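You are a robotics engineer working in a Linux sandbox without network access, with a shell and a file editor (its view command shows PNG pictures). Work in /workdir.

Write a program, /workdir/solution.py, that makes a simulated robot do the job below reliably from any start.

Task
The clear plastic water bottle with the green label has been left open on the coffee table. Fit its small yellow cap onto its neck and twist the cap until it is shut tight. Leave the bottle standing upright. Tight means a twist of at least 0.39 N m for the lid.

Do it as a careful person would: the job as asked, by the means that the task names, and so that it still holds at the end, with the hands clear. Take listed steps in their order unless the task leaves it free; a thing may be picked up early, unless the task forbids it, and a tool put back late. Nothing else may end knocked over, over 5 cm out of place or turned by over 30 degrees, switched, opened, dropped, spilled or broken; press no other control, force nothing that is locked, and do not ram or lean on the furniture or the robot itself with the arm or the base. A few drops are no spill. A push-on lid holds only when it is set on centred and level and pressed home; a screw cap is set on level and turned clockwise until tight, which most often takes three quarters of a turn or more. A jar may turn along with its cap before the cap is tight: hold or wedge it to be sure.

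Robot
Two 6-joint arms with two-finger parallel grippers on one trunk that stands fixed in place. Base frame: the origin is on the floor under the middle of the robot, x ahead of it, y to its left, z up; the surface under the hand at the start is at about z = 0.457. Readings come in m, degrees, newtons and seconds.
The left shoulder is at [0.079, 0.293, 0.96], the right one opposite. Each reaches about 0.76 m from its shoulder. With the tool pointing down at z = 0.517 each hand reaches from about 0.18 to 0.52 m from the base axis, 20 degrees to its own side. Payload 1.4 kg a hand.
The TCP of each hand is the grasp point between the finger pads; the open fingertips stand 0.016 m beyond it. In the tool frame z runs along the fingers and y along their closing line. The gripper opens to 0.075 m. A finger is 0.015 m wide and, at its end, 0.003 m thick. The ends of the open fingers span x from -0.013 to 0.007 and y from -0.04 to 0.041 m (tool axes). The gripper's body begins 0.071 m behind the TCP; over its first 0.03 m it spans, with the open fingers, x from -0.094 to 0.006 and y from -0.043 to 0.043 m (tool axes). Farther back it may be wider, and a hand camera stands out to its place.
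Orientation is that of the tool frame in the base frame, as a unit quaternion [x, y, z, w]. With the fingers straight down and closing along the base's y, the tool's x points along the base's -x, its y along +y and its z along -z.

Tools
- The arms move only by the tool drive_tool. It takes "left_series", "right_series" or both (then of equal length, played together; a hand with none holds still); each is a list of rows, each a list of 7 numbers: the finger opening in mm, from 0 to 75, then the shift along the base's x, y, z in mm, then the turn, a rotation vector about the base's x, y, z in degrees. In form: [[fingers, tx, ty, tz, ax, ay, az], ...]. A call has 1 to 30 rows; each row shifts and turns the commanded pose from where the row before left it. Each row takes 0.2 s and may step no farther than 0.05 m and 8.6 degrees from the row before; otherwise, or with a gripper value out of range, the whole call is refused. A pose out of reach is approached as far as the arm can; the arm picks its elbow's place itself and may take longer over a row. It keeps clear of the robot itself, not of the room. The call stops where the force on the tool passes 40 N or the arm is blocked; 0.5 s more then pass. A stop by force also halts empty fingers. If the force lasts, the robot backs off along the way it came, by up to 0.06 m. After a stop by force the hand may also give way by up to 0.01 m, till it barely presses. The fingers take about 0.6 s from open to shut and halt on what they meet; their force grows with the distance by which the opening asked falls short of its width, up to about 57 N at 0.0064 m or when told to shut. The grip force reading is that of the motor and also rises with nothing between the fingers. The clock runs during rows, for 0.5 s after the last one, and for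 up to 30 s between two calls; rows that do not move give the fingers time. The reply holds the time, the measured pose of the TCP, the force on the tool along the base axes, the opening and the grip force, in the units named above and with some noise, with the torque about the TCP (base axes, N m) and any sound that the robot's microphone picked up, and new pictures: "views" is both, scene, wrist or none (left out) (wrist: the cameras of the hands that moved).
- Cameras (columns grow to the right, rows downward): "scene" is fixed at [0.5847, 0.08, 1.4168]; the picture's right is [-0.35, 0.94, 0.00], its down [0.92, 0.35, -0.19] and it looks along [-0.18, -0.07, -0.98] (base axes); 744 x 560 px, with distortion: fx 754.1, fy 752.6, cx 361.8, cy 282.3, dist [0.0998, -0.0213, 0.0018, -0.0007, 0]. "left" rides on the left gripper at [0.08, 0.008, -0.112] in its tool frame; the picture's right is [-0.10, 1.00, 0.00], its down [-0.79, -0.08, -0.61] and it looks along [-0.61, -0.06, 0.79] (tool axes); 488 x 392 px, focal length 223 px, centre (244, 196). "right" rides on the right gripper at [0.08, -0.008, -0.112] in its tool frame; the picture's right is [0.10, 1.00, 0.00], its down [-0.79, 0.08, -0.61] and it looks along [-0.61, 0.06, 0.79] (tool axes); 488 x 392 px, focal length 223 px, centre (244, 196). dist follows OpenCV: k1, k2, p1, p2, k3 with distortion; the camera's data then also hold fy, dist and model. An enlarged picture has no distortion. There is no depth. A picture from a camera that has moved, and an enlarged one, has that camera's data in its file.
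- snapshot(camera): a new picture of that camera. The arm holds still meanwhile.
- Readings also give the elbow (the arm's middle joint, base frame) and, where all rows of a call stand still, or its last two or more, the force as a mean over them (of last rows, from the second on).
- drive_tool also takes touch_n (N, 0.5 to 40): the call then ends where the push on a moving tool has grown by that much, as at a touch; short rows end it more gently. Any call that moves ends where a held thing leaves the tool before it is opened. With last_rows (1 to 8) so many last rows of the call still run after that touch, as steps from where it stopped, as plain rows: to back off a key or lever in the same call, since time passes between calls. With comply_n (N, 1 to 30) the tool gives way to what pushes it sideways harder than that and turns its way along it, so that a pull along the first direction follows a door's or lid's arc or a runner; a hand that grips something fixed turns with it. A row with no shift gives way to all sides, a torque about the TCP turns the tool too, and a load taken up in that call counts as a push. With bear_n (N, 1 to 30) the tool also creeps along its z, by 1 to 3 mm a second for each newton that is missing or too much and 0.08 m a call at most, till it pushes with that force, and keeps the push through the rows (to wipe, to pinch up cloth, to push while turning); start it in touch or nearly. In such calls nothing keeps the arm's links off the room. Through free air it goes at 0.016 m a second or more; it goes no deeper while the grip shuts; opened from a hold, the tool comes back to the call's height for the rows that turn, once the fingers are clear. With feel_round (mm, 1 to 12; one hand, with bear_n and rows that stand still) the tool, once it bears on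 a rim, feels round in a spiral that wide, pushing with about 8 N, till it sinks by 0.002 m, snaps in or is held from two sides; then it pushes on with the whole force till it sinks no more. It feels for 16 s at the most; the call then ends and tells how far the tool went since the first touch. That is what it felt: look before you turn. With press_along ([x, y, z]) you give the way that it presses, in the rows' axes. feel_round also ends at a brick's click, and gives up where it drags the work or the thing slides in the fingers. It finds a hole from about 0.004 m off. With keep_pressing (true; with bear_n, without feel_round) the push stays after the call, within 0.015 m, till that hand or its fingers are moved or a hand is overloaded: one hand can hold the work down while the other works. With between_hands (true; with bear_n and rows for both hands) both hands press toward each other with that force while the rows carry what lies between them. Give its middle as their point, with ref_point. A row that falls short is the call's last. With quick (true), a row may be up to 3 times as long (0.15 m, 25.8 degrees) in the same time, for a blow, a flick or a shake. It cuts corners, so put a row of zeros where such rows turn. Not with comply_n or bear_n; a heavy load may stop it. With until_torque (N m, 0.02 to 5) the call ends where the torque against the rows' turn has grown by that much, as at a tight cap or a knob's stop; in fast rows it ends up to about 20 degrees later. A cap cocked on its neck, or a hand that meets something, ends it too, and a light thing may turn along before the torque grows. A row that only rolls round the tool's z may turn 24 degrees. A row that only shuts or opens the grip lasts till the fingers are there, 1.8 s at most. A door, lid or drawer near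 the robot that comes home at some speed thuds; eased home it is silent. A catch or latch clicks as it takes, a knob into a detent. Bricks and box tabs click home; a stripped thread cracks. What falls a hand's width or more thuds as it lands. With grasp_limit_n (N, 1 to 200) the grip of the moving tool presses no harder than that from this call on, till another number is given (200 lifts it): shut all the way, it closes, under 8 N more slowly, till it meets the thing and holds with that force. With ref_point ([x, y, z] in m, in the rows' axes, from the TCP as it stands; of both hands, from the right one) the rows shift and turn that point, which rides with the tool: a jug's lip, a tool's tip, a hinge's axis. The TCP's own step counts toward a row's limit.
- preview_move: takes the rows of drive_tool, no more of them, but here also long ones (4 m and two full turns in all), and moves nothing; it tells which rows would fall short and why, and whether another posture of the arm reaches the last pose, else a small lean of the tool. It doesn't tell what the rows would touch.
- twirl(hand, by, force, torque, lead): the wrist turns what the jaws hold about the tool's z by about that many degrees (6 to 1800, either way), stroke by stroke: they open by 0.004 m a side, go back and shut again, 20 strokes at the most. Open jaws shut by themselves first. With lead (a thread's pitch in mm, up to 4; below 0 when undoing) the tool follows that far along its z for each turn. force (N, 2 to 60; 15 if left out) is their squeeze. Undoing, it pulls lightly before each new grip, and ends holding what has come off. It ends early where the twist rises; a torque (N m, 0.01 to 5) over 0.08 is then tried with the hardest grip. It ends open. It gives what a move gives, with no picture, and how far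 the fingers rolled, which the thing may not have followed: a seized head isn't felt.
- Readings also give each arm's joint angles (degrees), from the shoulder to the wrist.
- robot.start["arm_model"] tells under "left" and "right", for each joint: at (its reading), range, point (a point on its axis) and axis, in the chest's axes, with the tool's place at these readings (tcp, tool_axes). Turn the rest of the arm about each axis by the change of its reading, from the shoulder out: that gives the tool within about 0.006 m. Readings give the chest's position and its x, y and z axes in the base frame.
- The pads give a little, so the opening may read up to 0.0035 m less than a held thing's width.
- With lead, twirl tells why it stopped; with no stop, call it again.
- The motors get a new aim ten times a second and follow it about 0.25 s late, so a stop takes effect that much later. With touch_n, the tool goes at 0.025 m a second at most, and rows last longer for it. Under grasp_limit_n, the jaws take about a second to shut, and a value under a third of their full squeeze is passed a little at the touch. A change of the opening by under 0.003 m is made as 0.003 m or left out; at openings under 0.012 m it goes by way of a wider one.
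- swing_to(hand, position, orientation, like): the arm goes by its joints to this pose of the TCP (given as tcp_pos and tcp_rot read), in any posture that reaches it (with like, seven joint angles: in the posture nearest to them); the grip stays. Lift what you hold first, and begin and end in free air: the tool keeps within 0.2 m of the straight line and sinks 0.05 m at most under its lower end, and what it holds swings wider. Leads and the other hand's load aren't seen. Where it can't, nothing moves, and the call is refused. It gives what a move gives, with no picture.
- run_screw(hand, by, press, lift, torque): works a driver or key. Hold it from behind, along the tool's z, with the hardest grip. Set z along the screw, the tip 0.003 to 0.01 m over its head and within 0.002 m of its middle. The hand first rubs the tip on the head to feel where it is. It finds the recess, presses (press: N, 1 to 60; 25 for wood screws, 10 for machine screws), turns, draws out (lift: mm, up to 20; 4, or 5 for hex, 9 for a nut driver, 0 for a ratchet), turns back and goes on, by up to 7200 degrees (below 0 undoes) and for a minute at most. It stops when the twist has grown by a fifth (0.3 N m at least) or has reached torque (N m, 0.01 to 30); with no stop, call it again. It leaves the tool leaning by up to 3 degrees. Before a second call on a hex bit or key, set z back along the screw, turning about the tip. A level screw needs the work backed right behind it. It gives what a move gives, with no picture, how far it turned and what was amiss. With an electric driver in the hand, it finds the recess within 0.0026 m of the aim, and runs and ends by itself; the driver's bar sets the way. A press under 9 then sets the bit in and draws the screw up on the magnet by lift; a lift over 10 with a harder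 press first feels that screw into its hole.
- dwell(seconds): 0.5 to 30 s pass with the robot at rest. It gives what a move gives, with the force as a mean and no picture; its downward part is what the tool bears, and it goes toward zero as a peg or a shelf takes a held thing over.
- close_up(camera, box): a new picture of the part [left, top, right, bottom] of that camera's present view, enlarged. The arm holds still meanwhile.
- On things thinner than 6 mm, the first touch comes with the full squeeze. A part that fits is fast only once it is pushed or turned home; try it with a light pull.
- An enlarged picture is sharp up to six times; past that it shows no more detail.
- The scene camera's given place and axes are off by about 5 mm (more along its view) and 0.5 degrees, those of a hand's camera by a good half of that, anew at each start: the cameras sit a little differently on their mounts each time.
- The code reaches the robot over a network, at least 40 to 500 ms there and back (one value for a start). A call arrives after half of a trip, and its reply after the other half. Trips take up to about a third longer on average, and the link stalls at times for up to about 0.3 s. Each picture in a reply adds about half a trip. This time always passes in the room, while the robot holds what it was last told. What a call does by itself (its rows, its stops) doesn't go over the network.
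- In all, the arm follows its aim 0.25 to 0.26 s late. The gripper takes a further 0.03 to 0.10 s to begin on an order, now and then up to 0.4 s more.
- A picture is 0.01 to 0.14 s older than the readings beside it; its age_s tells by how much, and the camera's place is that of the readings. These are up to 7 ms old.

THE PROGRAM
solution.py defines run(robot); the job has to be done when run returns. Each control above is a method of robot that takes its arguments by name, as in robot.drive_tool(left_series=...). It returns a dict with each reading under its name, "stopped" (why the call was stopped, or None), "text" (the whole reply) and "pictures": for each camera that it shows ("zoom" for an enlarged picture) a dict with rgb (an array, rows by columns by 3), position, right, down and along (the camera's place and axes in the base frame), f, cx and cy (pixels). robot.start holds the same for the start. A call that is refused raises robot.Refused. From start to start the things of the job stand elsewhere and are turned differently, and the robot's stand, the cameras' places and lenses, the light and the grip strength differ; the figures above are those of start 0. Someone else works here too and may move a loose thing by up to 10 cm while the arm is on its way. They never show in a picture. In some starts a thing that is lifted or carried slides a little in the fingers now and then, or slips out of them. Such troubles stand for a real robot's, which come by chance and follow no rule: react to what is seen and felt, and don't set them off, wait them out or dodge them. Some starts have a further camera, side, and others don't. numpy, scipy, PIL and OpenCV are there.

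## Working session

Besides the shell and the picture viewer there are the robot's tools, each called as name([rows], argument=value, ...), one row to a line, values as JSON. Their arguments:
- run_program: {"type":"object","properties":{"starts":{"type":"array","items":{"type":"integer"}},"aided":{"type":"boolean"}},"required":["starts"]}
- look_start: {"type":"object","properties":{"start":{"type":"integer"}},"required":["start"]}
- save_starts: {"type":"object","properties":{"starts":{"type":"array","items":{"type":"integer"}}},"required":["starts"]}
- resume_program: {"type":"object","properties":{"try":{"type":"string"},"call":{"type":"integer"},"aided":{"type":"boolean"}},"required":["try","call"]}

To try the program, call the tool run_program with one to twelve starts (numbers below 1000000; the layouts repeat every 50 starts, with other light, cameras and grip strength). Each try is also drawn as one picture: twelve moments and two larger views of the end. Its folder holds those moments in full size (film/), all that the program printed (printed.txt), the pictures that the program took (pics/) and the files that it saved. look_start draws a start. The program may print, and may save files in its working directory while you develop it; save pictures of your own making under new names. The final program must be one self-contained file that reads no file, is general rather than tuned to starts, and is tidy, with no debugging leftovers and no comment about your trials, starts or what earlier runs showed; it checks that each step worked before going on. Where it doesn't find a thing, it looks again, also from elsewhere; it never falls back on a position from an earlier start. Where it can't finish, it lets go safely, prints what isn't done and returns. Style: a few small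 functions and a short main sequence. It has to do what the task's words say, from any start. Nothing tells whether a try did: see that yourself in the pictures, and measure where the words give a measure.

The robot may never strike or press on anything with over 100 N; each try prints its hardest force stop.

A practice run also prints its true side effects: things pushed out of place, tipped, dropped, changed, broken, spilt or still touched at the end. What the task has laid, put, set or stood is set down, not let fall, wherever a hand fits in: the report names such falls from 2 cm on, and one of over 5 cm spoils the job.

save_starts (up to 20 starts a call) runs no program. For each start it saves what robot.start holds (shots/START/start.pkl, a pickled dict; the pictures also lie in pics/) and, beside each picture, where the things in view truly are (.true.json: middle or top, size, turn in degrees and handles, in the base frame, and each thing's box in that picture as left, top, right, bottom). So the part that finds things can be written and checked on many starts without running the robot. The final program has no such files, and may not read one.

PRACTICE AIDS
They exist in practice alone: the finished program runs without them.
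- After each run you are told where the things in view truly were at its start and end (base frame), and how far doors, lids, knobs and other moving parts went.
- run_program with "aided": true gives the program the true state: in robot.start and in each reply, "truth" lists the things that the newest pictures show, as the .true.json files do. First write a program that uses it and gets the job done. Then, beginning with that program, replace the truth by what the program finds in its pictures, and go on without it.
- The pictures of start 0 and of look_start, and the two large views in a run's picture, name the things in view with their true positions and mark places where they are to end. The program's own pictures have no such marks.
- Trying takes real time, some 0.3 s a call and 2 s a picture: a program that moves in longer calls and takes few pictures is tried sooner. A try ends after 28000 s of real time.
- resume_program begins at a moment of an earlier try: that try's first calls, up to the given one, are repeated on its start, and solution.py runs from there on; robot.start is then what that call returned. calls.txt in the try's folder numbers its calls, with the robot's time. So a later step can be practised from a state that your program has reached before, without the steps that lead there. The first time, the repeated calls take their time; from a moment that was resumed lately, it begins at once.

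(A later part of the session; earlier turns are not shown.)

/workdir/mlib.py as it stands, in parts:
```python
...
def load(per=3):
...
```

View /workdir/runs/051_start504/film.png

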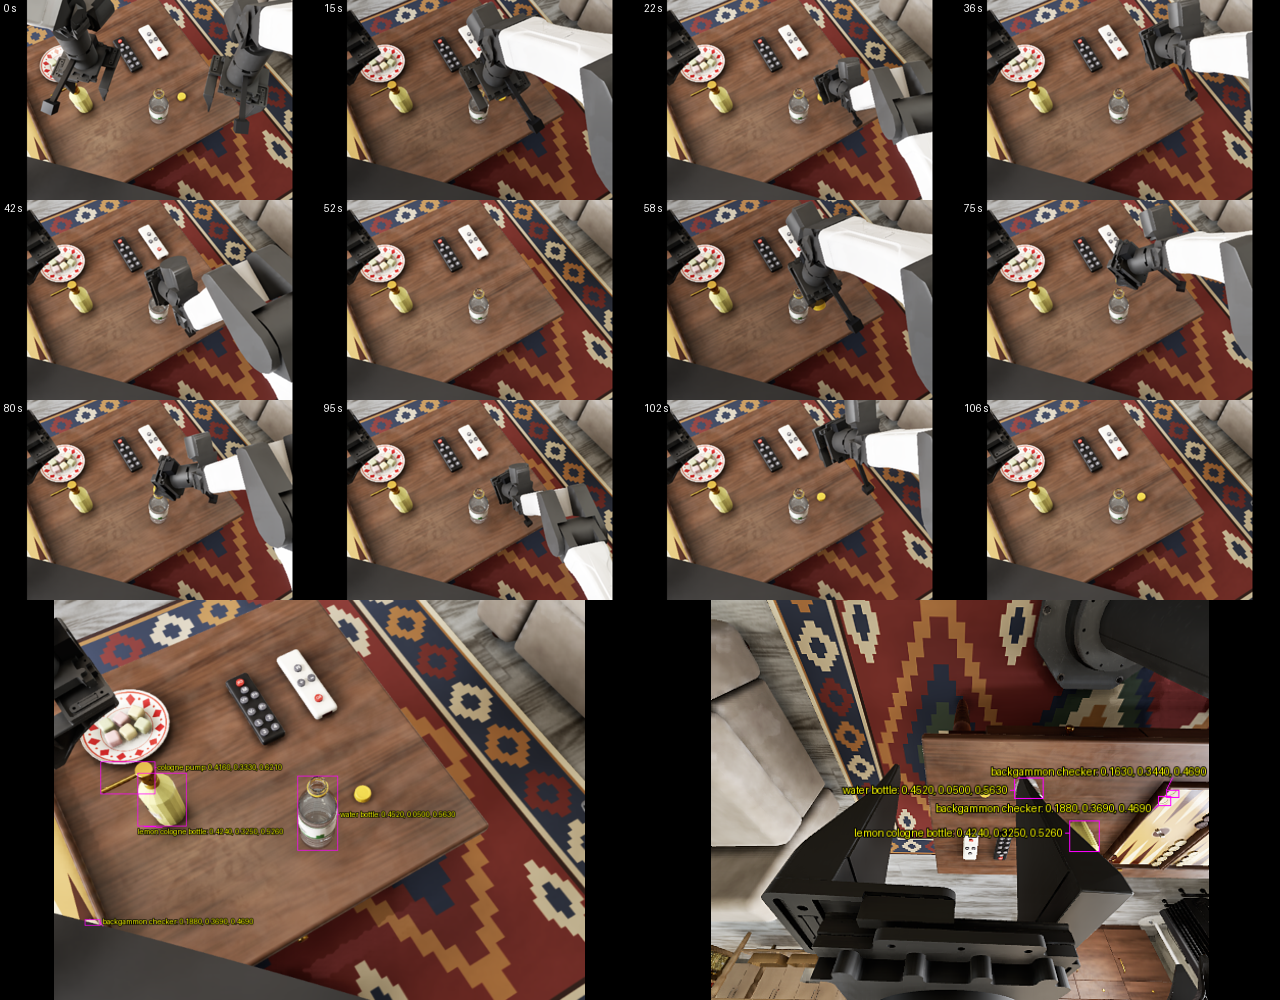

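```bash
cd /workdir && cp main.py solution.py && python3 -c "import solution" && grep -n "open(\|pickle\|truth" solution.py; ls flags.txt stop.txt 2>&1; md5sum solution.py
```

```text
ls: cannot access 'flags.txt': No such file or directory
ls: cannot access 'stop.txt': No such file or directory
24d22d7c184da6f93da094fac40b6c72  solution.py
```

run_program(starts=[30,31,32,33,34,35,36,37,38,39])

```text
start 30: the program ran to its end; ended at 280 s after 170 calls; force stops 0; side effects: none; picture: runs/052_start30/film.png
truly, at the start (base frame, m): water bottle middle [0.302, 0.042, 0.563], turned -9.0 degrees; cologne pump middle [0.452, 0.298, 0.621], slid to -0.0 (shut 0.0, open 0.014); lemon cologne bottle middle [0.46, 0.29, 0.526], turned -135.0 degrees; lid middle [0.587, -0.049, 0.463], turned -135.0 degrees
truly, at the end (base frame, m): water bottle middle [0.32, 0.043, 0.563], turned -10.0 degrees; cologne pump middle [0.452, 0.298, 0.621], slid to -0.0 (shut 0.0, open 0.014); lid middle [0.32, 0.043, 0.667], turned 8.0 degrees; lemon cologne bottle middle [0.46, 0.29, 0.526], turned -135.0 degrees; backgammon checker middle [0.224, 0.334, 0.469], turned -135.0 degrees; backgammon checker middle [0.199, 0.309, 0.469], turned -135.0 degrees; die middle [0.272, 0.484, 0.471], turned -80.0 degrees; die middle [0.269, 0.523, 0.471], turned -115.0 degrees; backgammon case middle [0.266, 0.512, 0.471], turned -45.0 degrees
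truly, parts that move: cologne pump slides from 0 (shut) to 14 (open) mm: -0 at the start, -0 to -0 on the way, -0 at the end; television remote channel four key slides from 0 (shut) to 3 (open) mm: -0 at the start, -0 to -0 on the way, -0 at the end; television remote channel three key slides from 0 (shut) to 3 (open) mm: -0 at the start, -0 to -0 on the way, -0 at the end; air conditioner remote power key slides from 0 (shut) to 3 (open) mm: -0 at the start, -0 to -0 on the way, -0 at the end; television remote channel two key slides from 0 (shut) to 3 (open) mm: -0 at the start, -0 to -0 on the way, -0 at the end; television remote channel one key slides from 0 (shut) to 3 (open) mm: -0 at the start, -0 to -0 on the way, -0 at the end; television remote last channel key slides from 0 (shut) to 3 (open) mm: -0 at the start, -0 to -0 on the way, -0 at the end; air conditioner remote warmer key slides from 0 (shut) to 3 (open) mm: -0 at the start, -0 to -0 on the way, -0 at the end

start 31: the program ran to its end; ended at 182 s after 117 calls; force stops 0; side effects: none; picture: runs/052_start31/film.png
truly, at the start (base frame, m): water bottle middle [0.397, 0.013, 0.563], turned -93.0 degrees; cologne pump middle [0.381, 0.298, 0.621], slid to -0.0 (shut 0.0, open 0.014); lemon cologne bottle middle [0.389, 0.29, 0.526], turned -135.0 degrees; television remote channel three key middle [0.588, 0.167, 0.477], slid to -0.0 (shut 0.0, open 0.003); lid middle [0.516, -0.049, 0.463], turned -135.0 degrees; television remote channel one key middle [0.605, 0.184, 0.477], slid to -0.0 (shut 0.0, open 0.003); television remote channel four key middle [0.605, 0.15, 0.477], slid to -0.0 (shut 0.0, open 0.003); television remote channel two key middle [0.622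, 0.167, 0.477], slid to -0.0 (shut 0.0, open 0.003); television remote softer key middle [0.626, 0.205, 0.477], slid to -0.0 (shut 0.0, open 0.003); television remote last channel key middle [0.643, 0.188, 0.477], slid to -0.0 (shut 0.0, open 0.003); television remote louder key middle [0.649, 0.228, 0.477], slid to -0.0 (shut 0.0, open 0.003); television remote middle [0.643, 0.205, 0.466], turned -45.0 degrees
truly, at the end (base frame, m): water bottle middle [0.4, 0.014, 0.563], turned -94.0 degrees; cologne pump middle [0.381, 0.298, 0.621], slid to -0.0 (shut 0.0, open 0.014); lemon cologne bottle middle [0.389, 0.29, 0.526], turned -135.0 degrees; lid middle [0.4, 0.014, 0.667], turned -38.0 degrees; backgammon checker middle [0.153, 0.334, 0.469], turned -135.0 degrees; die middle [0.202, 0.484, 0.471], turned -80.0 degrees; backgammon checker middle [0.128, 0.309, 0.469], turned -135.0 degrees; turkish delight middle [0.498, 0.441, 0.478], turned -135.0 degrees; turkish delight middle [0.519, 0.42, 0.478], turned -119.0 degrees; turkish delight middle [0.54, 0.399, 0.478], turned -103.0 degrees; die middle [0.198, 0.523, 0.471], turned -115.0 degrees
truly, parts that move: cologne pump slides from 0 (shut) to 14 (open) mm: -0 at the start, -0 to -0 on the way, -0 at the end; television remote channel three key slides from 0 (shut) to 3 (open) mm: -0 at the start, -0 to -0 on the way, -0 at the end; television remote channel one key slides from 0 (shut) to 3 (open) mm: -0 at the start, -0 to -0 on the way, -0 at the end; television remote channel four key slides from 0 (shut) to 3 (open) mm: -0 at the start, -0 to -0 on the way, -0 at the end; television remote channel two key slides from 0 (shut) to 3 (open) mm: -0 at the start, -0 to -0 on the way, -0 at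 the end; television remote softer key slides from 0 (shut) to 3 (open) mm: -0 at the start, -0 to -0 on the way, -0 at the end; television remote last channel key slides from 0 (shut) to 3 (open) mm: -0 at the start, -0 to -0 on the way, -0 at the end; television remote louder key slides from 0 (shut) to 3 (open) mm: -0 at the start, -0 to -0 on the way, -0 at the end

start 32: the program ran to its end; ended at 185 s after 124 calls; force stops 0; side effects: none; picture: runs/052_start32/film.png
truly, at the start (base frame, m): water bottle middle [0.298, 0.117, 0.563], turned -144.0 degrees; cologne pump middle [0.345, 0.333, 0.621], slid to -0.0 (shut 0.0, open 0.014); lemon cologne bottle middle [0.354, 0.325, 0.526], turned -135.0 degrees; lid middle [0.481, -0.014, 0.463], turned -135.0 degrees; television remote channel three key middle [0.553, 0.202, 0.477], slid to -0.0 (shut 0.0, open 0.003); television remote channel one key middle [0.57, 0.219, 0.477], slid to -0.0 (shut 0.0, open 0.003); television remote channel four key middle [0.57, 0.185, 0.477], slid to -0.0 (shut 0.0, open 0.003); television remote softer key middle [0.591, 0.24, 0.477], slid to -0.0 (shut 0.0, open 0.003); television remote channel two key middle [0.587, 0.202, 0.477], slid to -0.0 (shut 0.0, open 0.003); television remote last channel key middle [0.608, 0.223, 0.477], slid to -0.0 (shut 0.0, open 0.003); turkish delight middle [0.505, 0.434, 0.478], turned -103.0 degrees; television remote louder key middle [0.614, 0.263, 0.477], slid to -0.0 (shut 0.0, open 0.003); turkish delight middle [0.484, 0.455, 0.478], turned -119.0 degrees; television remote next channel key middle [0.631, 0.246, 0.477], slid to -0.0 (shut 0.0, open 0.003); television remote middle [0.608, 0.24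, 0.466], turned -45.0 degrees; television remote mute key middle [0.637, 0.269, 0.477], slid to -0.0 (shut 0.0, open 0.003)
truly, at the end (base frame, m): water bottle middle [0.302, 0.118, 0.563], turned -147.0 degrees; cologne pump middle [0.345, 0.333, 0.621], slid to -0.0 (shut 0.0, open 0.014); lid middle [0.302, 0.118, 0.667], turned 0.0 degrees; lemon cologne bottle middle [0.354, 0.325, 0.526], turned -135.0 degrees; turkish delight middle [0.462, 0.477, 0.478], turned -135.0 degrees; turkish delight middle [0.484, 0.455, 0.478], turned -119.0 degrees; turkish delight middle [0.505, 0.434, 0.478], turned -103.0 degrees; turkish delight middle [0.485, 0.499, 0.478], turned -127.0 degrees; turkish delight middle [0.506, 0.478, 0.478], turned -111.0 degrees; backgammon checker middle [0.118, 0.369, 0.469], turned -135.0 degrees; meze plate middle [0.495, 0.467, 0.47], turned -135.0 degrees; turkish delight middle [0.528, 0.457, 0.478], turned -96.0 degrees
truly, parts that move: cologne pump slides from 0 (shut) to 14 (open) mm: -0 at the start, -0 to -0 on the way, -0 at the end; television remote channel three key slides from 0 (shut) to 3 (open) mm: -0 at the start, -0 to -0 on the way, -0 at the end; television remote channel one key slides from 0 (shut) to 3 (open) mm: -0 at the start, -0 to -0 on the way, -0 at the end; television remote channel four key slides from 0 (shut) to 3 (open) mm: -0 at the start, -0 to -0 on the way, -0 at the end; television remote softer key slides from 0 (shut) to 3 (open) mm: -0 at the start, -0 to -0 on the way, -0 at the end; television remote channel two key slides from 0 (shut) to 3 (open) mm: -0 at the start, -0 to -0 on the way, -0 at the end; television remote last channel key slides from 0 (shut) to 3 (open) mm: -0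 at the start, -0 to -0 on the way, -0 at the end; television remote louder key slides from 0 (shut) to 3 (open) mm: -0 at the start, -0 to -0 on the way, -0 at the end

start 33: the program ran to its end; ended at 398 s after 311 calls; force stops 0; side effects: none; picture: runs/052_start33/film.png
truly, at the start (base frame, m): water bottle middle [0.472, 0.252, 0.563], turned 137.0 degrees; cologne pump middle [0.416, 0.333, 0.621], slid to -0.0 (shut 0.0, open 0.014); lemon cologne bottle middle [0.424, 0.325, 0.526], turned -135.0 degrees; lid middle [0.552, -0.014, 0.463], turned -135.0 degrees; backgammon checker middle [0.188, 0.369, 0.469], turned -135.0 degrees; backgammon checker middle [0.163, 0.344, 0.469], turned -135.0 degrees; turkish delight middle [0.554, 0.455, 0.478], turned -119.0 degrees; turkish delight middle [0.533, 0.477, 0.478], turned -135.0 degrees; turkish delight middle [0.576, 0.434, 0.478], turned -103.0 degrees
truly, at the end (base frame, m): water bottle middle [0.476, 0.256, 0.563], turned 153.0 degrees; lid middle [0.476, 0.256, 0.67], turned -97.0 degrees; cologne pump middle [0.416, 0.333, 0.621], slid to -0.0 (shut 0.0, open 0.014); lemon cologne bottle middle [0.424, 0.325, 0.526], turned -135.0 degrees; backgammon checker middle [0.188, 0.369, 0.469], turned -135.0 degrees; backgammon checker middle [0.163, 0.344, 0.469], turned -135.0 degrees
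truly, parts that move: cologne pump slides from 0 (shut) to 14 (open) mm: -0 at the start, -0 to -0 on the way, -0 at the end; television remote channel three key slides from 0 (shut) to 3 (open) mm: -0 at the start, -0 to -0 on the way, -0 at the end; television remote channel four key slides from 0 (shut) to 3 (open) mm: -0 at the start, -0 to -0 on the way, -0 at the end; air conditioner remote power key slides from 0 (shut) to 3 (open) mm: -0 at the start, -0 to -0 on the way, -0 at the end; television remote channel two key slides from 0 (shut) to 3 (open) mm: -0 at the start, -0 to -0 on the way, -0 at the end; television remote channel one key slides from 0 (shut) to 3 (open) mm: -0 at the start, -0 to -0 on the way, -0 at the end; television remote last channel key slides from 0 (shut) to 3 (open) mm: -0 at the start, -0 to -0 on the way, -0 at the end; air conditioner remote warmer key slides from 0 (shut) to 3 (open) mm: -0 at the start, -0 to -0 on the way, -0 at the end
close_bottle: the bottle is no longer where it was
close_bottle: the bottle is not between the fingers
close_bottle: the bottle is no longer where it was
close_bottle: the bottle is no longer where it was
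close_bottle: the bottle is no longer where it was
close_bottle: the bottle is not between the fingers
close_bottle: the bottle is no longer where it was
close_bottle: the bottle is no longer where it was
Not done: the cap is not on tight.

start 34: the program ran to its end; ended at 238 s after 140 calls; force stops 0; side effects: none; picture: runs/052_start34/film.png
truly, at the start (base frame, m): water bottle middle [0.578, 0.05, 0.563], turned 127.0 degrees; cologne pump middle [0.416, 0.333, 0.621], slid to -0.0 (shut 0.0, open 0.014); lid middle [0.552, -0.014, 0.463], turned -135.0 degrees; lemon cologne bottle middle [0.424, 0.325, 0.526], turned -135.0 degrees
truly, at the end (base frame, m): water bottle middle [0.563, 0.056, 0.563], turned 129.0 degrees; cologne pump middle [0.416, 0.333, 0.621], slid to -0.0 (shut 0.0, open 0.014); lemon cologne bottle middle [0.424, 0.325, 0.526], turned -135.0 degrees; lid middle [0.563, 0.056, 0.667], turned -46.0 degrees; backgammon checker middle [0.188, 0.369, 0.469], turned -135.0 degrees; backgammon checker middle [0.163, 0.344, 0.469], turned -135.0 degrees; die middle [0.237, 0.52, 0.471], turned -80.0 degrees
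truly, parts that move: cologne pump slides from 0 (shut) to 14 (open) mm: -0 at the start, -0 to -0 on the way, -0 at the end; television remote channel four key slides from 0 (shut) to 3 (open) mm: -0 at the start, -0 to -0 on the way, -0 at the end; television remote channel three key slides from 0 (shut) to 3 (open) mm: -0 at the start, -0 to -0 on the way, -0 at the end; air conditioner remote power key slides from 0 (shut) to 3 (open) mm: -0 at the start, -0 to -0 on the way, -0 at the end; television remote channel two key slides from 0 (shut) to 3 (open) mm: -0 at the start, -0 to -0 on the way, -0 at the end; television remote channel one key slides from 0 (shut) to 3 (open) mm: -0 at the start, -0 to -0 on the way, -0 at the end; television remote last channel key slides from 0 (shut) to 3 (open) mm: -0 at the start, -0 to -0 on the way, -0 at the end; air conditioner remote warmer key slides from 0 (shut) to 3 (open) mm: -0 at the start, -0 to -0 on the way, -0 at the end

start 35: the program ran to its end; ended at 187 s after 119 calls; force stops 0; side effects: none; picture: runs/052_start35/film.png
truly, at the start (base frame, m): water bottle middle [0.477, 0.077, 0.563], turned 83.0 degrees; cologne pump middle [0.381, 0.298, 0.621], slid to -0.0 (shut 0.0, open 0.014); lemon cologne bottle middle [0.389, 0.29, 0.526], turned -135.0 degrees; lid middle [0.516, -0.049, 0.463], turned -135.0 degrees; television remote channel three key middle [0.588, 0.167, 0.477], slid to -0.0 (shut 0.0, open 0.003); television remote channel one key middle [0.605, 0.184, 0.477], slid to -0.0 (shut 0.0, open 0.003); television remote channel four key middle [0.605, 0.15, 0.477], slid to -0.0 (shut 0.0, open 0.003); television remote softer key middle [0.626, 0.205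, 0.477], slid to -0.0 (shut 0.0, open 0.003); turkish delight middle [0.54, 0.399, 0.478], turned -103.0 degrees; television remote channel two key middle [0.622, 0.167, 0.477], slid to -0.0 (shut 0.0, open 0.003); turkish delight middle [0.519, 0.42, 0.478], turned -119.0 degrees
truly, at the end (base frame, m): water bottle middle [0.48, 0.075, 0.563], turned 68.0 degrees; cologne pump middle [0.381, 0.298, 0.621], slid to -0.0 (shut 0.0, open 0.014); lemon cologne bottle middle [0.389, 0.29, 0.526], turned -135.0 degrees; lid middle [0.48, 0.075, 0.667], turned -40.0 degrees; backgammon checker middle [0.153, 0.334, 0.469], turned -135.0 degrees; turkish delight middle [0.498, 0.441, 0.478], turned -135.0 degrees; turkish delight middle [0.519, 0.42, 0.478], turned -119.0 degrees; die middle [0.202, 0.484, 0.471], turned -80.0 degrees; backgammon checker middle [0.128, 0.309, 0.469], turned -135.0 degrees; turkish delight middle [0.54, 0.399, 0.478], turned -103.0 degrees; turkish delight middle [0.52, 0.464, 0.478], turned -127.0 degrees; turkish delight middle [0.541, 0.443, 0.478], turned -111.0 degrees
truly, parts that move: cologne pump slides from 0 (shut) to 14 (open) mm: -0 at the start, -0 to -0 on the way, -0 at the end; television remote channel three key slides from 0 (shut) to 3 (open) mm: -0 at the start, -0 to -0 on the way, -0 at the end; television remote channel one key slides from 0 (shut) to 3 (open) mm: -0 at the start, -0 to -0 on the way, -0 at the end; television remote channel four key slides from 0 (shut) to 3 (open) mm: -0 at the start, -0 to -0 on the way, -0 at the end; television remote softer key slides from 0 (shut) to 3 (open) mm: -0 at the start, -0 to -0 on the way, -0 at the end; television remote channel two key slides from 0 (shut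) to 3 (open) mm: -0 at the start, -0 to -0 on the way, -0 at the end; air conditioner remote power key slides from 0 (shut) to 3 (open) mm: -0 at the start, -0 to -0 on the way, -0 at the end; television remote last channel key slides from 0 (shut) to 3 (open) mm: -0 at the start, -0 to -0 on the way, -0 at the end

start 36: the program ran to its end; ended at 168 s after 121 calls; force stops 0; side effects: none; picture: runs/052_start36/film.png
truly, at the start (base frame, m): water bottle middle [0.47, 0.063, 0.563], turned 115.0 degrees; cologne pump middle [0.416, 0.333, 0.621], slid to -0.0 (shut 0.0, open 0.014); lemon cologne bottle middle [0.424, 0.325, 0.526], turned -135.0 degrees; lid middle [0.552, -0.014, 0.463], turned -135.0 degrees; television remote channel three key middle [0.624, 0.202, 0.477], slid to -0.0 (shut 0.0, open 0.003); television remote channel four key middle [0.641, 0.185, 0.477], slid to -0.0 (shut 0.0, open 0.003)
truly, at the end (base frame, m): water bottle middle [0.471, 0.064, 0.563], turned 114.0 degrees; cologne pump middle [0.416, 0.333, 0.621], slid to -0.0 (shut 0.0, open 0.014); lid middle [0.471, 0.064, 0.667], turned -44.0 degrees; lemon cologne bottle middle [0.424, 0.325, 0.526], turned -135.0 degrees; backgammon checker middle [0.188, 0.369, 0.469], turned -135.0 degrees; backgammon checker middle [0.163, 0.344, 0.469], turned -135.0 degrees; die middle [0.237, 0.52, 0.471], turned -80.0 degrees
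truly, parts that move: cologne pump slides from 0 (shut) to 14 (open) mm: -0 at the start, -0 to -0 on the way, -0 at the end; television remote channel three key slides from 0 (shut) to 3 (open) mm: -0 at the start, -0 to -0 on the way, -0 at the end; television remote channel four key slides from 0 (shut) to 3 (open) mm: -0 at the start, -0 to -0 on the way, -0 at the end; television remote channel one key slides from 0 (shut) to 3 (open) mm: -0 at the start, -0 to -0 on the way, -0 at the end; air conditioner remote power key slides from 0 (shut) to 3 (open) mm: -0 at the start, -0 to -0 on the way, -0 at the end; television remote channel two key slides from 0 (shut) to 3 (open) mm: -0 at the start, -0 to -0 on the way, -0 at the end; air conditioner remote warmer key slides from 0 (shut) to 3 (open) mm: -0 at the start, -0 to -0 on the way, -0 at the end; air conditioner remote cooler key slides from 0 (shut) to 3 (open) mm: -0 at the start, -0 to -0 on the way, -0 at the end

start 37: the program ran to its end; ended at 208 s after 130 calls; force stops 0; side effects: none; picture: runs/052_start37/film.png
truly, at the start (base frame, m): water bottle middle [0.384, -0.08, 0.563], turned 83.0 degrees; cologne pump middle [0.381, 0.227, 0.621], slid to -0.0 (shut 0.0, open 0.014); lemon cologne bottle middle [0.389, 0.219, 0.526], turned -135.0 degrees; television remote channel three key middle [0.588, 0.096, 0.477], slid to -0.0 (shut 0.0, open 0.003); television remote channel one key middle [0.605, 0.113, 0.477], slid to -0.0 (shut 0.0, open 0.003); television remote channel four key middle [0.605, 0.079, 0.477], slid to -0.0 (shut 0.0, open 0.003); television remote channel two key middle [0.622, 0.096, 0.477], slid to -0.0 (shut 0.0, open 0.003); television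 remote softer key middle [0.626, 0.134, 0.477], slid to -0.0 (shut 0.0, open 0.003); television remote last channel key middle [0.643, 0.117, 0.477], slid to -0.0 (shut 0.0, open 0.003)
truly, at the end (base frame, m): water bottle middle [0.384, -0.072, 0.563], turned 84.0 degrees; cologne pump middle [0.381, 0.227, 0.621], slid to -0.0 (shut 0.0, open 0.014); lid middle [0.384, -0.072, 0.667], turned -54.0 degrees; lemon cologne bottle middle [0.389, 0.219, 0.526], turned -135.0 degrees; die middle [0.202, 0.414, 0.471], turned -80.0 degrees; backgammon checker middle [0.373, 0.484, 0.469], turned -135.0 degrees; turkish delight middle [0.498, 0.371, 0.478], turned -135.0 degrees; backgammon case middle [0.195, 0.441, 0.471], turned -45.0 degrees; turkish delight middle [0.519, 0.349, 0.478], turned -119.0 degrees; backgammon checker middle [0.153, 0.263, 0.469], turned -135.0 degrees; turkish delight middle [0.52, 0.393, 0.478], turned -127.0 degrees; backgammon checker middle [0.398, 0.508, 0.469], turned -135.0 degrees; turkish delight middle [0.54, 0.328, 0.478], turned -103.0 degrees; turkish delight middle [0.541, 0.372, 0.478], turned -111.0 degrees; meze plate middle [0.53, 0.361, 0.47], turned -135.0 degrees; backgammon checker middle [0.128, 0.238, 0.469], turned -135.0 degrees
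truly, parts that move: cologne pump slides from 0 (shut) to 14 (open) mm: -0 at the start, -0 to -0 on the way, -0 at the end; television remote channel three key slides from 0 (shut) to 3 (open) mm: -0 at the start, -0 to -0 on the way, -0 at the end; television remote channel one key slides from 0 (shut) to 3 (open) mm: -0 at the start, -0 to -0 on the way, -0 at the end; television remote channel four key slides from 0 (shut) to 3 (open) mm: -0 at the start, -0 to -0 on the way, -0 at the end; television remote channel two key slides from 0 (shut) to 3 (open) mm: -0 at the start, -0 to -0 on the way, -0 at the end; television remote softer key slides from 0 (shut) to 3 (open) mm: -0 at the start, -0 to -0 on the way, -0 at the end; television remote last channel key slides from 0 (shut) to 3 (open) mm: -0 at the start, -0 to -0 on the way, -0 at the end; handset drawer slides from 0 (shut) to 208 (open) mm: 0 at the start, 0 to 0 on the way, 0 at the end

start 38: the program ran to its end; ended at 244 s after 143 calls; force stops 0; side effects: none; picture: runs/052_start38/film.png
truly, at the start (base frame, m): water bottle middle [0.391, 0.25, 0.563], turned -33.0 degrees; cologne pump middle [0.345, 0.333, 0.621], slid to -0.0 (shut 0.0, open 0.014); lemon cologne bottle middle [0.354, 0.325, 0.526], turned -135.0 degrees; turkish delight middle [0.484, 0.455, 0.478], turned -119.0 degrees; turkish delight middle [0.505, 0.434, 0.478], turned -103.0 degrees; turkish delight middle [0.462, 0.477, 0.478], turned -135.0 degrees; turkish delight middle [0.506, 0.478, 0.478], turned -111.0 degrees; meze plate middle [0.495, 0.467, 0.47], turned -135.0 degrees; turkish delight middle [0.528, 0.457, 0.478], turned -96.0 degrees; turkish delight middle [0.485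, 0.499, 0.478], turned -127.0 degrees; television remote channel three key middle [0.553, 0.202, 0.477], slid to -0.0 (shut 0.0, open 0.003); television remote channel one key middle [0.57, 0.219, 0.477], slid to -0.0 (shut 0.0, open 0.003); television remote softer key middle [0.591, 0.24, 0.477], slid to -0.0 (shut 0.0, open 0.003); backgammon checker middle [0.118, 0.369, 0.469], turned -135.0 degrees; television remote channel four key middle [0.57, 0.185, 0.477], slid to -0.0 (shut 0.0, open 0.003); television remote channel two key middle [0.587, 0.202, 0.477], slid to -0.0 (shut 0.0, open 0.003)
truly, at the end (base frame, m): water bottle middle [0.396, 0.245, 0.563], turned -51.0 degrees; lid middle [0.396, 0.245, 0.667], turned -30.0 degrees; cologne pump middle [0.345, 0.333, 0.621], slid to -0.0 (shut 0.0, open 0.014); lemon cologne bottle middle [0.354, 0.325, 0.526], turned -135.0 degrees; turkish delight middle [0.462, 0.477, 0.478], turned -135.0 degrees; turkish delight middle [0.484, 0.455, 0.478], turned -119.0 degrees; turkish delight middle [0.505, 0.434, 0.478], turned -103.0 degrees; turkish delight middle [0.485, 0.499, 0.478], turned -127.0 degrees; turkish delight middle [0.506, 0.478, 0.478], turned -111.0 degrees; meze plate middle [0.495, 0.467, 0.47], turned -135.0 degrees; turkish delight middle [0.528, 0.457, 0.478], turned -96.0 degrees; backgammon checker middle [0.118, 0.369, 0.469], turned -135.0 degrees
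truly, parts that move: cologne pump slides from 0 (shut) to 14 (open) mm: -0 at the start, -0 to -0 on the way, -0 at the end; television remote channel three key slides from 0 (shut) to 3 (open) mm: -0 at the start, -0 to -0 on the way, -0 at the end; television remote channel one key slides from 0 (shut) to 3 (open) mm: -0 at the start, -0 to -0 on the way, -0 at the end; television remote softer key slides from 0 (shut) to 3 (open) mm: -0 at the start, -0 to -0 on the way, -0 at the end; television remote channel four key slides from 0 (shut) to 3 (open) mm: -0 at the start, -0 to -0 on the way, -0 at the end; television remote channel two key slides from 0 (shut) to 3 (open) mm: -0 at the start, -0 to -0 on the way, -0 at the end; air conditioner remote power key slides from 0 (shut) to 3 (open) mm: -0 at the start, -0 to -0 on the way, -0 at the end; television remote last channel key slides from 0 (shut) to 3 (open) mm: -0 at the start, -0 to -0 on the way, -0 at the end

start 39: the program ran to its end; ended at 199 s after 142 calls; force stops 0; side effects: none; picture: runs/052_start39/film.png
truly, at the start (base frame, m): water bottle middle [0.499, 0.047, 0.563], turned 179.0 degrees; cologne pump middle [0.452, 0.298, 0.621], slid to -0.0 (shut 0.0, open 0.014); lemon cologne bottle middle [0.46, 0.29, 0.526], turned -135.0 degrees; television remote channel three key middle [0.659, 0.167, 0.477], slid to -0.0 (shut 0.0, open 0.003); television remote channel one key middle [0.676, 0.184, 0.477], slid to -0.0 (shut 0.0, open 0.003); television remote channel four key middle [0.676, 0.15, 0.477], slid to -0.0 (shut 0.0, open 0.003); television remote channel two key middle [0.693, 0.167, 0.477], slid to -0.0 (shut 0.0, open 0.003); turkish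 delight middle [0.611, 0.399, 0.478], turned -103.0 degrees; television remote softer key middle [0.697, 0.205, 0.477], slid to -0.0 (shut 0.0, open 0.003); turkish delight middle [0.59, 0.42, 0.478], turned -119.0 degrees; turkish delight middle [0.569, 0.441, 0.478], turned -135.0 degrees; backgammon checker middle [0.224, 0.334, 0.469], turned -135.0 degrees; television remote last channel key middle [0.714, 0.188, 0.477], slid to -0.0 (shut 0.0, open 0.003); backgammon checker middle [0.199, 0.309, 0.469], turned -135.0 degrees; television remote louder key middle [0.72, 0.228, 0.477], slid to -0.0 (shut 0.0, open 0.003); television remote middle [0.714, 0.205, 0.466], turned -45.0 degrees
truly, at the end (base frame, m): water bottle middle [0.482, 0.053, 0.563], turned -180.0 degrees; cologne pump middle [0.452, 0.298, 0.621], slid to -0.0 (shut 0.0, open 0.014); lemon cologne bottle middle [0.46, 0.29, 0.526], turned -135.0 degrees; lid middle [0.482, 0.053, 0.667], turned -20.0 degrees; backgammon checker middle [0.224, 0.334, 0.469], turned -135.0 degrees; backgammon checker middle [0.199, 0.309, 0.469], turned -135.0 degrees; die middle [0.272, 0.484, 0.471], turned -80.0 degrees; die middle [0.269, 0.523, 0.471], turned -115.0 degrees; backgammon case middle [0.266, 0.512, 0.471], turned -45.0 degrees
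truly, parts that move: cologne pump slides from 0 (shut) to 14 (open) mm: -0 at the start, -0 to -0 on the way, -0 at the end; television remote channel three key slides from 0 (shut) to 3 (open) mm: -0 at the start, -0 to -0 on the way, -0 at the end; television remote channel one key slides from 0 (shut) to 3 (open) mm: -0 at the start, -0 to -0 on the way, -0 at the end; television remote channel four key slides from 0 (shut) to 3 (open) mm: -0 at the start, -0 to -0 on the way, -0 at the end; television remote channel two key slides from 0 (shut) to 3 (open) mm: -0 at the start, -0 to -0 on the way, -0 at the end; television remote softer key slides from 0 (shut) to 3 (open) mm: -0 at the start, -0 to -0 on the way, -0 at the end; television remote last channel key slides from 0 (shut) to 3 (open) mm: -0 at the start, -0 to -0 on the way, -0 at the end; television remote louder key slides from 0 (shut) to 3 (open) mm: -0 at the start, -0 to -0 on the way, -0 at the end
```

```bash
cd /workdir && ls runs/052_start33 && cat runs/052_start33/printed.txt && sed -n 35,110p runs/052_start33/calls.txt | cut -c1-200
```

```text
calls.txt
film
film.png
pics
printed.txt
solution.py
close_bottle: the bottle is no longer where it was
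close_bottle: the bottle is not between the fingers
close_bottle: the bottle is no longer where it was
close_bottle: the bottle is no longer where it was
close_bottle: the bottle is no longer where it was
close_bottle: the bottle is not between the fingers
close_bottle: the bottle is no longer where it was
close_bottle: the bottle is no longer where it was
Not done: the cap is not on tight.
35 55.0 s snapshot
36 55.6 s close_up
37 60.7 s drive_tool
38 60.9 s close_up
39 63.9 s close_up
40 68.6 s drive_tool
41 68.8 s snapshot
42 71.1 s close_up
43 71.5 s preview_move
44 71.7 s preview_move
45 72.0 s preview_move
46 72.2 s preview_move
47 72.4 s preview_move
48 72.7 s preview_move
49 72.9 s preview_move
50 73.1 s preview_move
51 73.4 s preview_move
52 73.6 s preview_move
53 73.9 s preview_move
54 76.0 s drive_tool
55 76.2 s snapshot
56 76.7 s close_up
57 78.8 s drive_tool
58 79.9 s drive_tool
59 80.1 s close_up
60 81.2 s drive_tool
61 81.4 s close_up
62 82.5 s drive_tool
63 82.7 s close_up
64 84.0 s drive_tool
65 84.2 s close_up
66 85.2 s drive_tool
67 85.5 s close_up
68 87.1 s drive_tool
69 87.3 s close_up
70 88.4 s drive_tool
71 88.7 s close_up
72 89.9 s drive_tool
73 90.1 s close_up
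74 91.6 s drive_tool
75 93.3 s drive_tool
76 93.5 s close_up
77 94.0 s preview_move
78 94.2 s preview_move
79 94.5 s preview_move
80 94.8 s preview_move
81 95.0 s preview_move
82 95.3 s preview_move
83 95.6 s preview_move
84 95.8 s preview_move
85 96.2 s preview_move
86 96.4 s preview_move
87 96.7 s preview_move
88 97.0 s preview_move
89 97.2 s preview_move
90 97.5 s preview_move
91 97.8 s preview_move
92 98.0 s preview_move
93 98.3 s preview_move
94 98.6 s preview_move
95 101.1 s drive_tool
96 104.1 s drive_tool
97 105.0 s drive_tool
98 106.0 s drive_tool
99 106.2 s snapshot
100 106.7 s close_up
101 109.4 s drive_tool
102 111.3 s drive_tool
103 112.8 s drive_tool
104 114.3 s drive_tool
105 117.8 s drive_tool
106 119.4 s drive_tool
107 124.7 s drive_tool
108 127.2 s drive_tool
109 131.6 s drive_tool
110 131.8 s close_up
```

View /workdir/runs/052_start33/film.png

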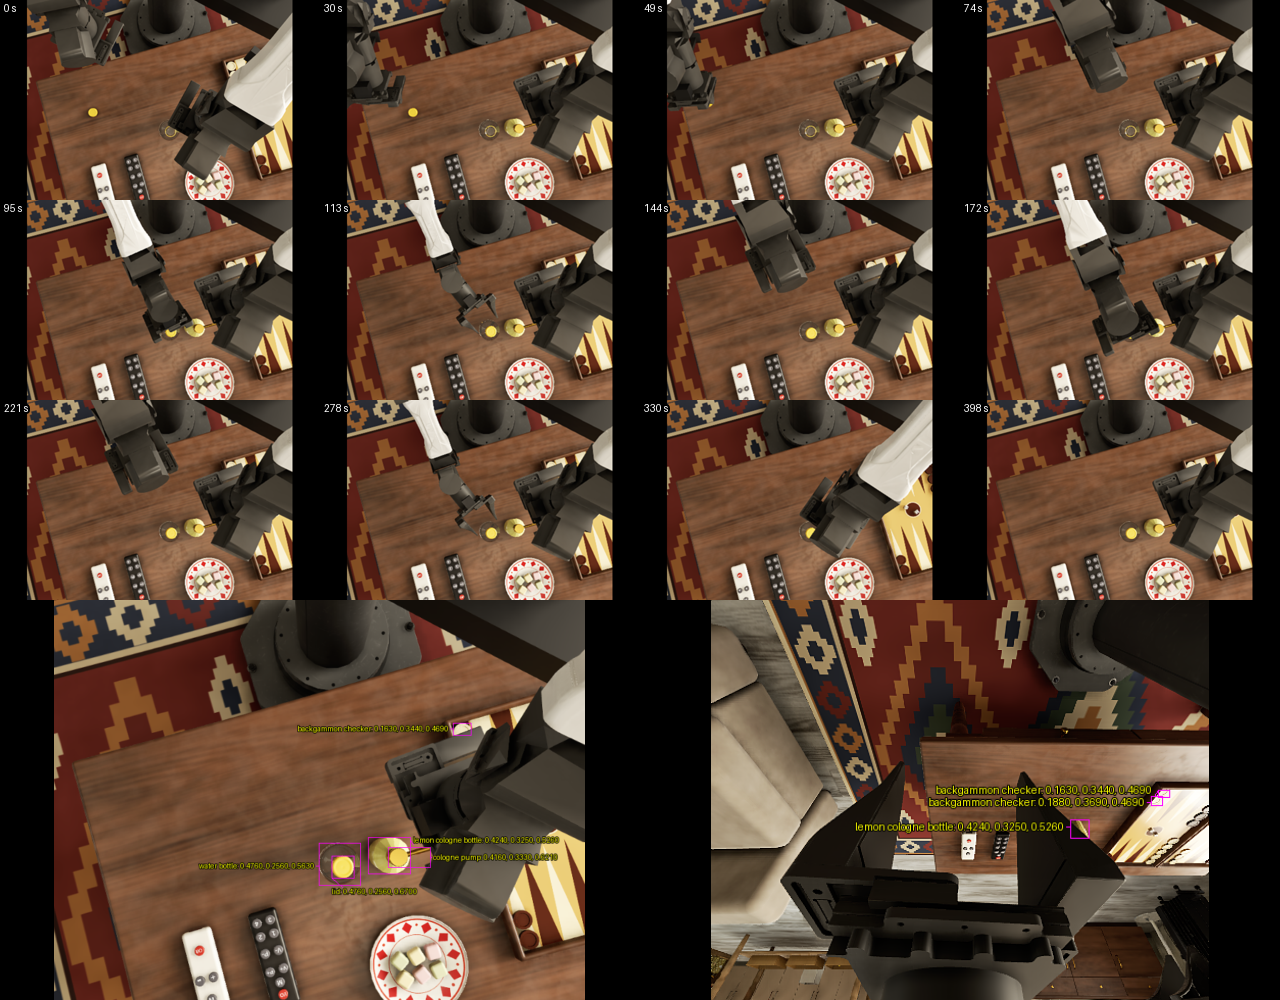

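```bash
cd /workdir && cat edlib.py && python3 - <<'E'
import glob,json,re,numpy as np
seen={}
for f in glob.glob('shots/*/pics/*scene*.true.json')+glob.glob('shots/*/*scene*.true.json'):
    n=int(f.split('/')[1]); d=json.load(open(f))
    d=d if isinstance(d,list) else d.get('things',d)
    for t in d:
        if t['name'] in('water bottle','lemon cologne bottle','cologne pump'): seen.setdefault(n%50,{})[t['name']]=t
for n in sorted(seen):
    s=seen[n]
    if 'water bottle' in s:
        b=np.array(s['water bottle']['centre'][:2]); c=s.get('lemon cologne bottle')
        print(n,b,'r %.3f ang %.0f  dR %.3f dL %.3f'%(np.hypot(*b),np.degrees(np.arctan2(b[1],b[0])),np.hypot(*(b-[.079,-.293])),np.hypot(*(b-[.079,.293]))), np.round(b-c['centre'][:2],3) if c else '')
print([ (k,v) for s in seen.values() for k,v in s.items()][:3])
E
```

```text
class Ed:
    def __init__(s,f='main.py'): s.f=f; s.s=open(f).read()
    def rep(s,a,b):
        assert s.s.count(a)==1,(s.s.count(a),a)
        s.s=s.s.replace(a,b)
    def between(s,a,b,new):
        i=s.s.index(a); j=s.s.index(b,i); s.s=s.s[:i]+new+s.s[j:]
    def save(s): open(s.f,'w').write(s.s)
0 [0.564 0.136] r 0.580 ang 14  dR 0.648 dL 0.510 [ 0.104 -0.154]
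1 [0.479 0.114] r 0.492 ang 13  dR 0.571 dL 0.438 [ 0.055 -0.211]
2 [0.503 0.125] r 0.518 ang 14  dR 0.595 dL 0.456 [ 0.114 -0.165]
3 [0.593 0.05 ] r 0.595 ang 5  dR 0.618 dL 0.569 [ 0.133 -0.24 ]
4 [0.452 0.05 ] r 0.455 ang 6  dR 0.507 dL 0.445 [ 0.028 -0.275]
5 [0.576 0.066] r 0.580 ang 7  dR 0.613 dL 0.546 [ 0.187 -0.224]
6 [ 0.26  -0.047] r 0.264 ang -10  dR 0.305 dL 0.385 [-0.094 -0.302]
7 [0.484 0.142] r 0.504 ang 16  dR 0.594 dL 0.432 [ 0.06  -0.183]
8 [0.287 0.003] r 0.287 ang 1  dR 0.362 dL 0.357 [-0.102 -0.287]
9 [0.325 0.035] r 0.327 ang 6  dR 0.410 dL 0.356 [-0.064 -0.326]
10 [0.417 0.004] r 0.417 ang 1  dR 0.450 dL 0.445 [ 0.063 -0.251]
11 [0.358 0.024] r 0.359 ang 4  dR 0.422 dL 0.388 [ 0.004 -0.301]
12 [0.398 0.197] r 0.444 ang 26  dR 0.585 dL 0.333 
13 [0.391 0.12 ] r 0.409 ang 17  dR 0.518 dL 0.357 [-0.239 -0.06 ]
14 [0.47  0.207] r 0.514 ang 24  dR 0.635 dL 0.400 [ 0.081 -0.154]
15 [0.317 0.058] r 0.322 ang 10  dR 0.424 dL 0.334 [-0.037 -0.267]
16 [ 0.332 -0.018] r 0.332 ang -3  dR 0.374 dL 0.401 [-0.057 -0.308]
17 [0.506 0.016] r 0.506 ang 2  dR 0.527 dL 0.509 [ 0.117 -0.203]
18 [0.356 0.084] r 0.366 ang 13  dR 0.468 dL 0.347 [-0.033 -0.277]
19 [ 0.364 -0.035] r 0.366 ang -5  dR 0.384 dL 0.435 [ 0.01 -0.29]
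20 [ 0.279 -0.013] r 0.279 ang -3  dR 0.344 dL 0.366 [-0.075 -0.268]
21 [0.45  0.091] r 0.459 ang 11  dR 0.534 dL 0.422 [ 0.061 -0.199]
22 [0.369 0.1  ] r 0.382 ang 15  dR 0.488 dL 0.348 [-0.02 -0.19]
23 [0.351 0.153] r 0.383 ang 24  dR 0.522 dL 0.306 [-0.073 -0.172]
24 [0.316 0.002] r 0.316 ang 0  dR 0.378 dL 0.375 [-0.073 -0.217]
25 [0.269 0.069] r 0.278 ang 14  dR 0.409 dL 0.294 [-0.12  -0.292]
26 [ 0.372 -0.064] r 0.377 ang -10  dR 0.372 dL 0.462 [-0.017 -0.283]
27 [0.467 0.215] r 0.514 ang 25  dR 0.639 dL 0.396 [ 0.043 -0.11 ]
28 [ 0.46  -0.071] r 0.465 ang -9  dR 0.441 dL 0.527 [ 0.036 -0.326]
29 [0.32  0.173] r 0.364 ang 28  dR 0.525 dL 0.269 [-0.069 -0.117]
[('water bottle', {'name': 'water bottle', 'centre': [0.593, 0.05, 0.563], 'size': [0.064, 0.064, 0.213], 'yaw': -73.0, 'tilt': 0, 'foot_top_z': [0.457, 0.67], 'box': [402, 227, 423, 264]}), ('cologne pump', {'name': 'cologne pump', 'centre': [0.452, 0.298, 0.621], 'handles': [[0.46, 0.29, 0.629]], 'moves': 'slides', 'axis': [0.0, 0.0, -1.0], 'now': -0.0, 'shut_open': [0.0, 0.014], 'box': [325, 241, 347, 253]}), ('lemon cologne bottle', {'name': 'lemon cologne bottle', 'centre': [0.46, 0.29, 0.526], 'size': [0.06, 0.06, 0.139], 'yaw': -135.0, 'tilt': 0, 'foot_top_z': [0.457, 0.596], 'box': [337, 247, 353, 271]})]
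```

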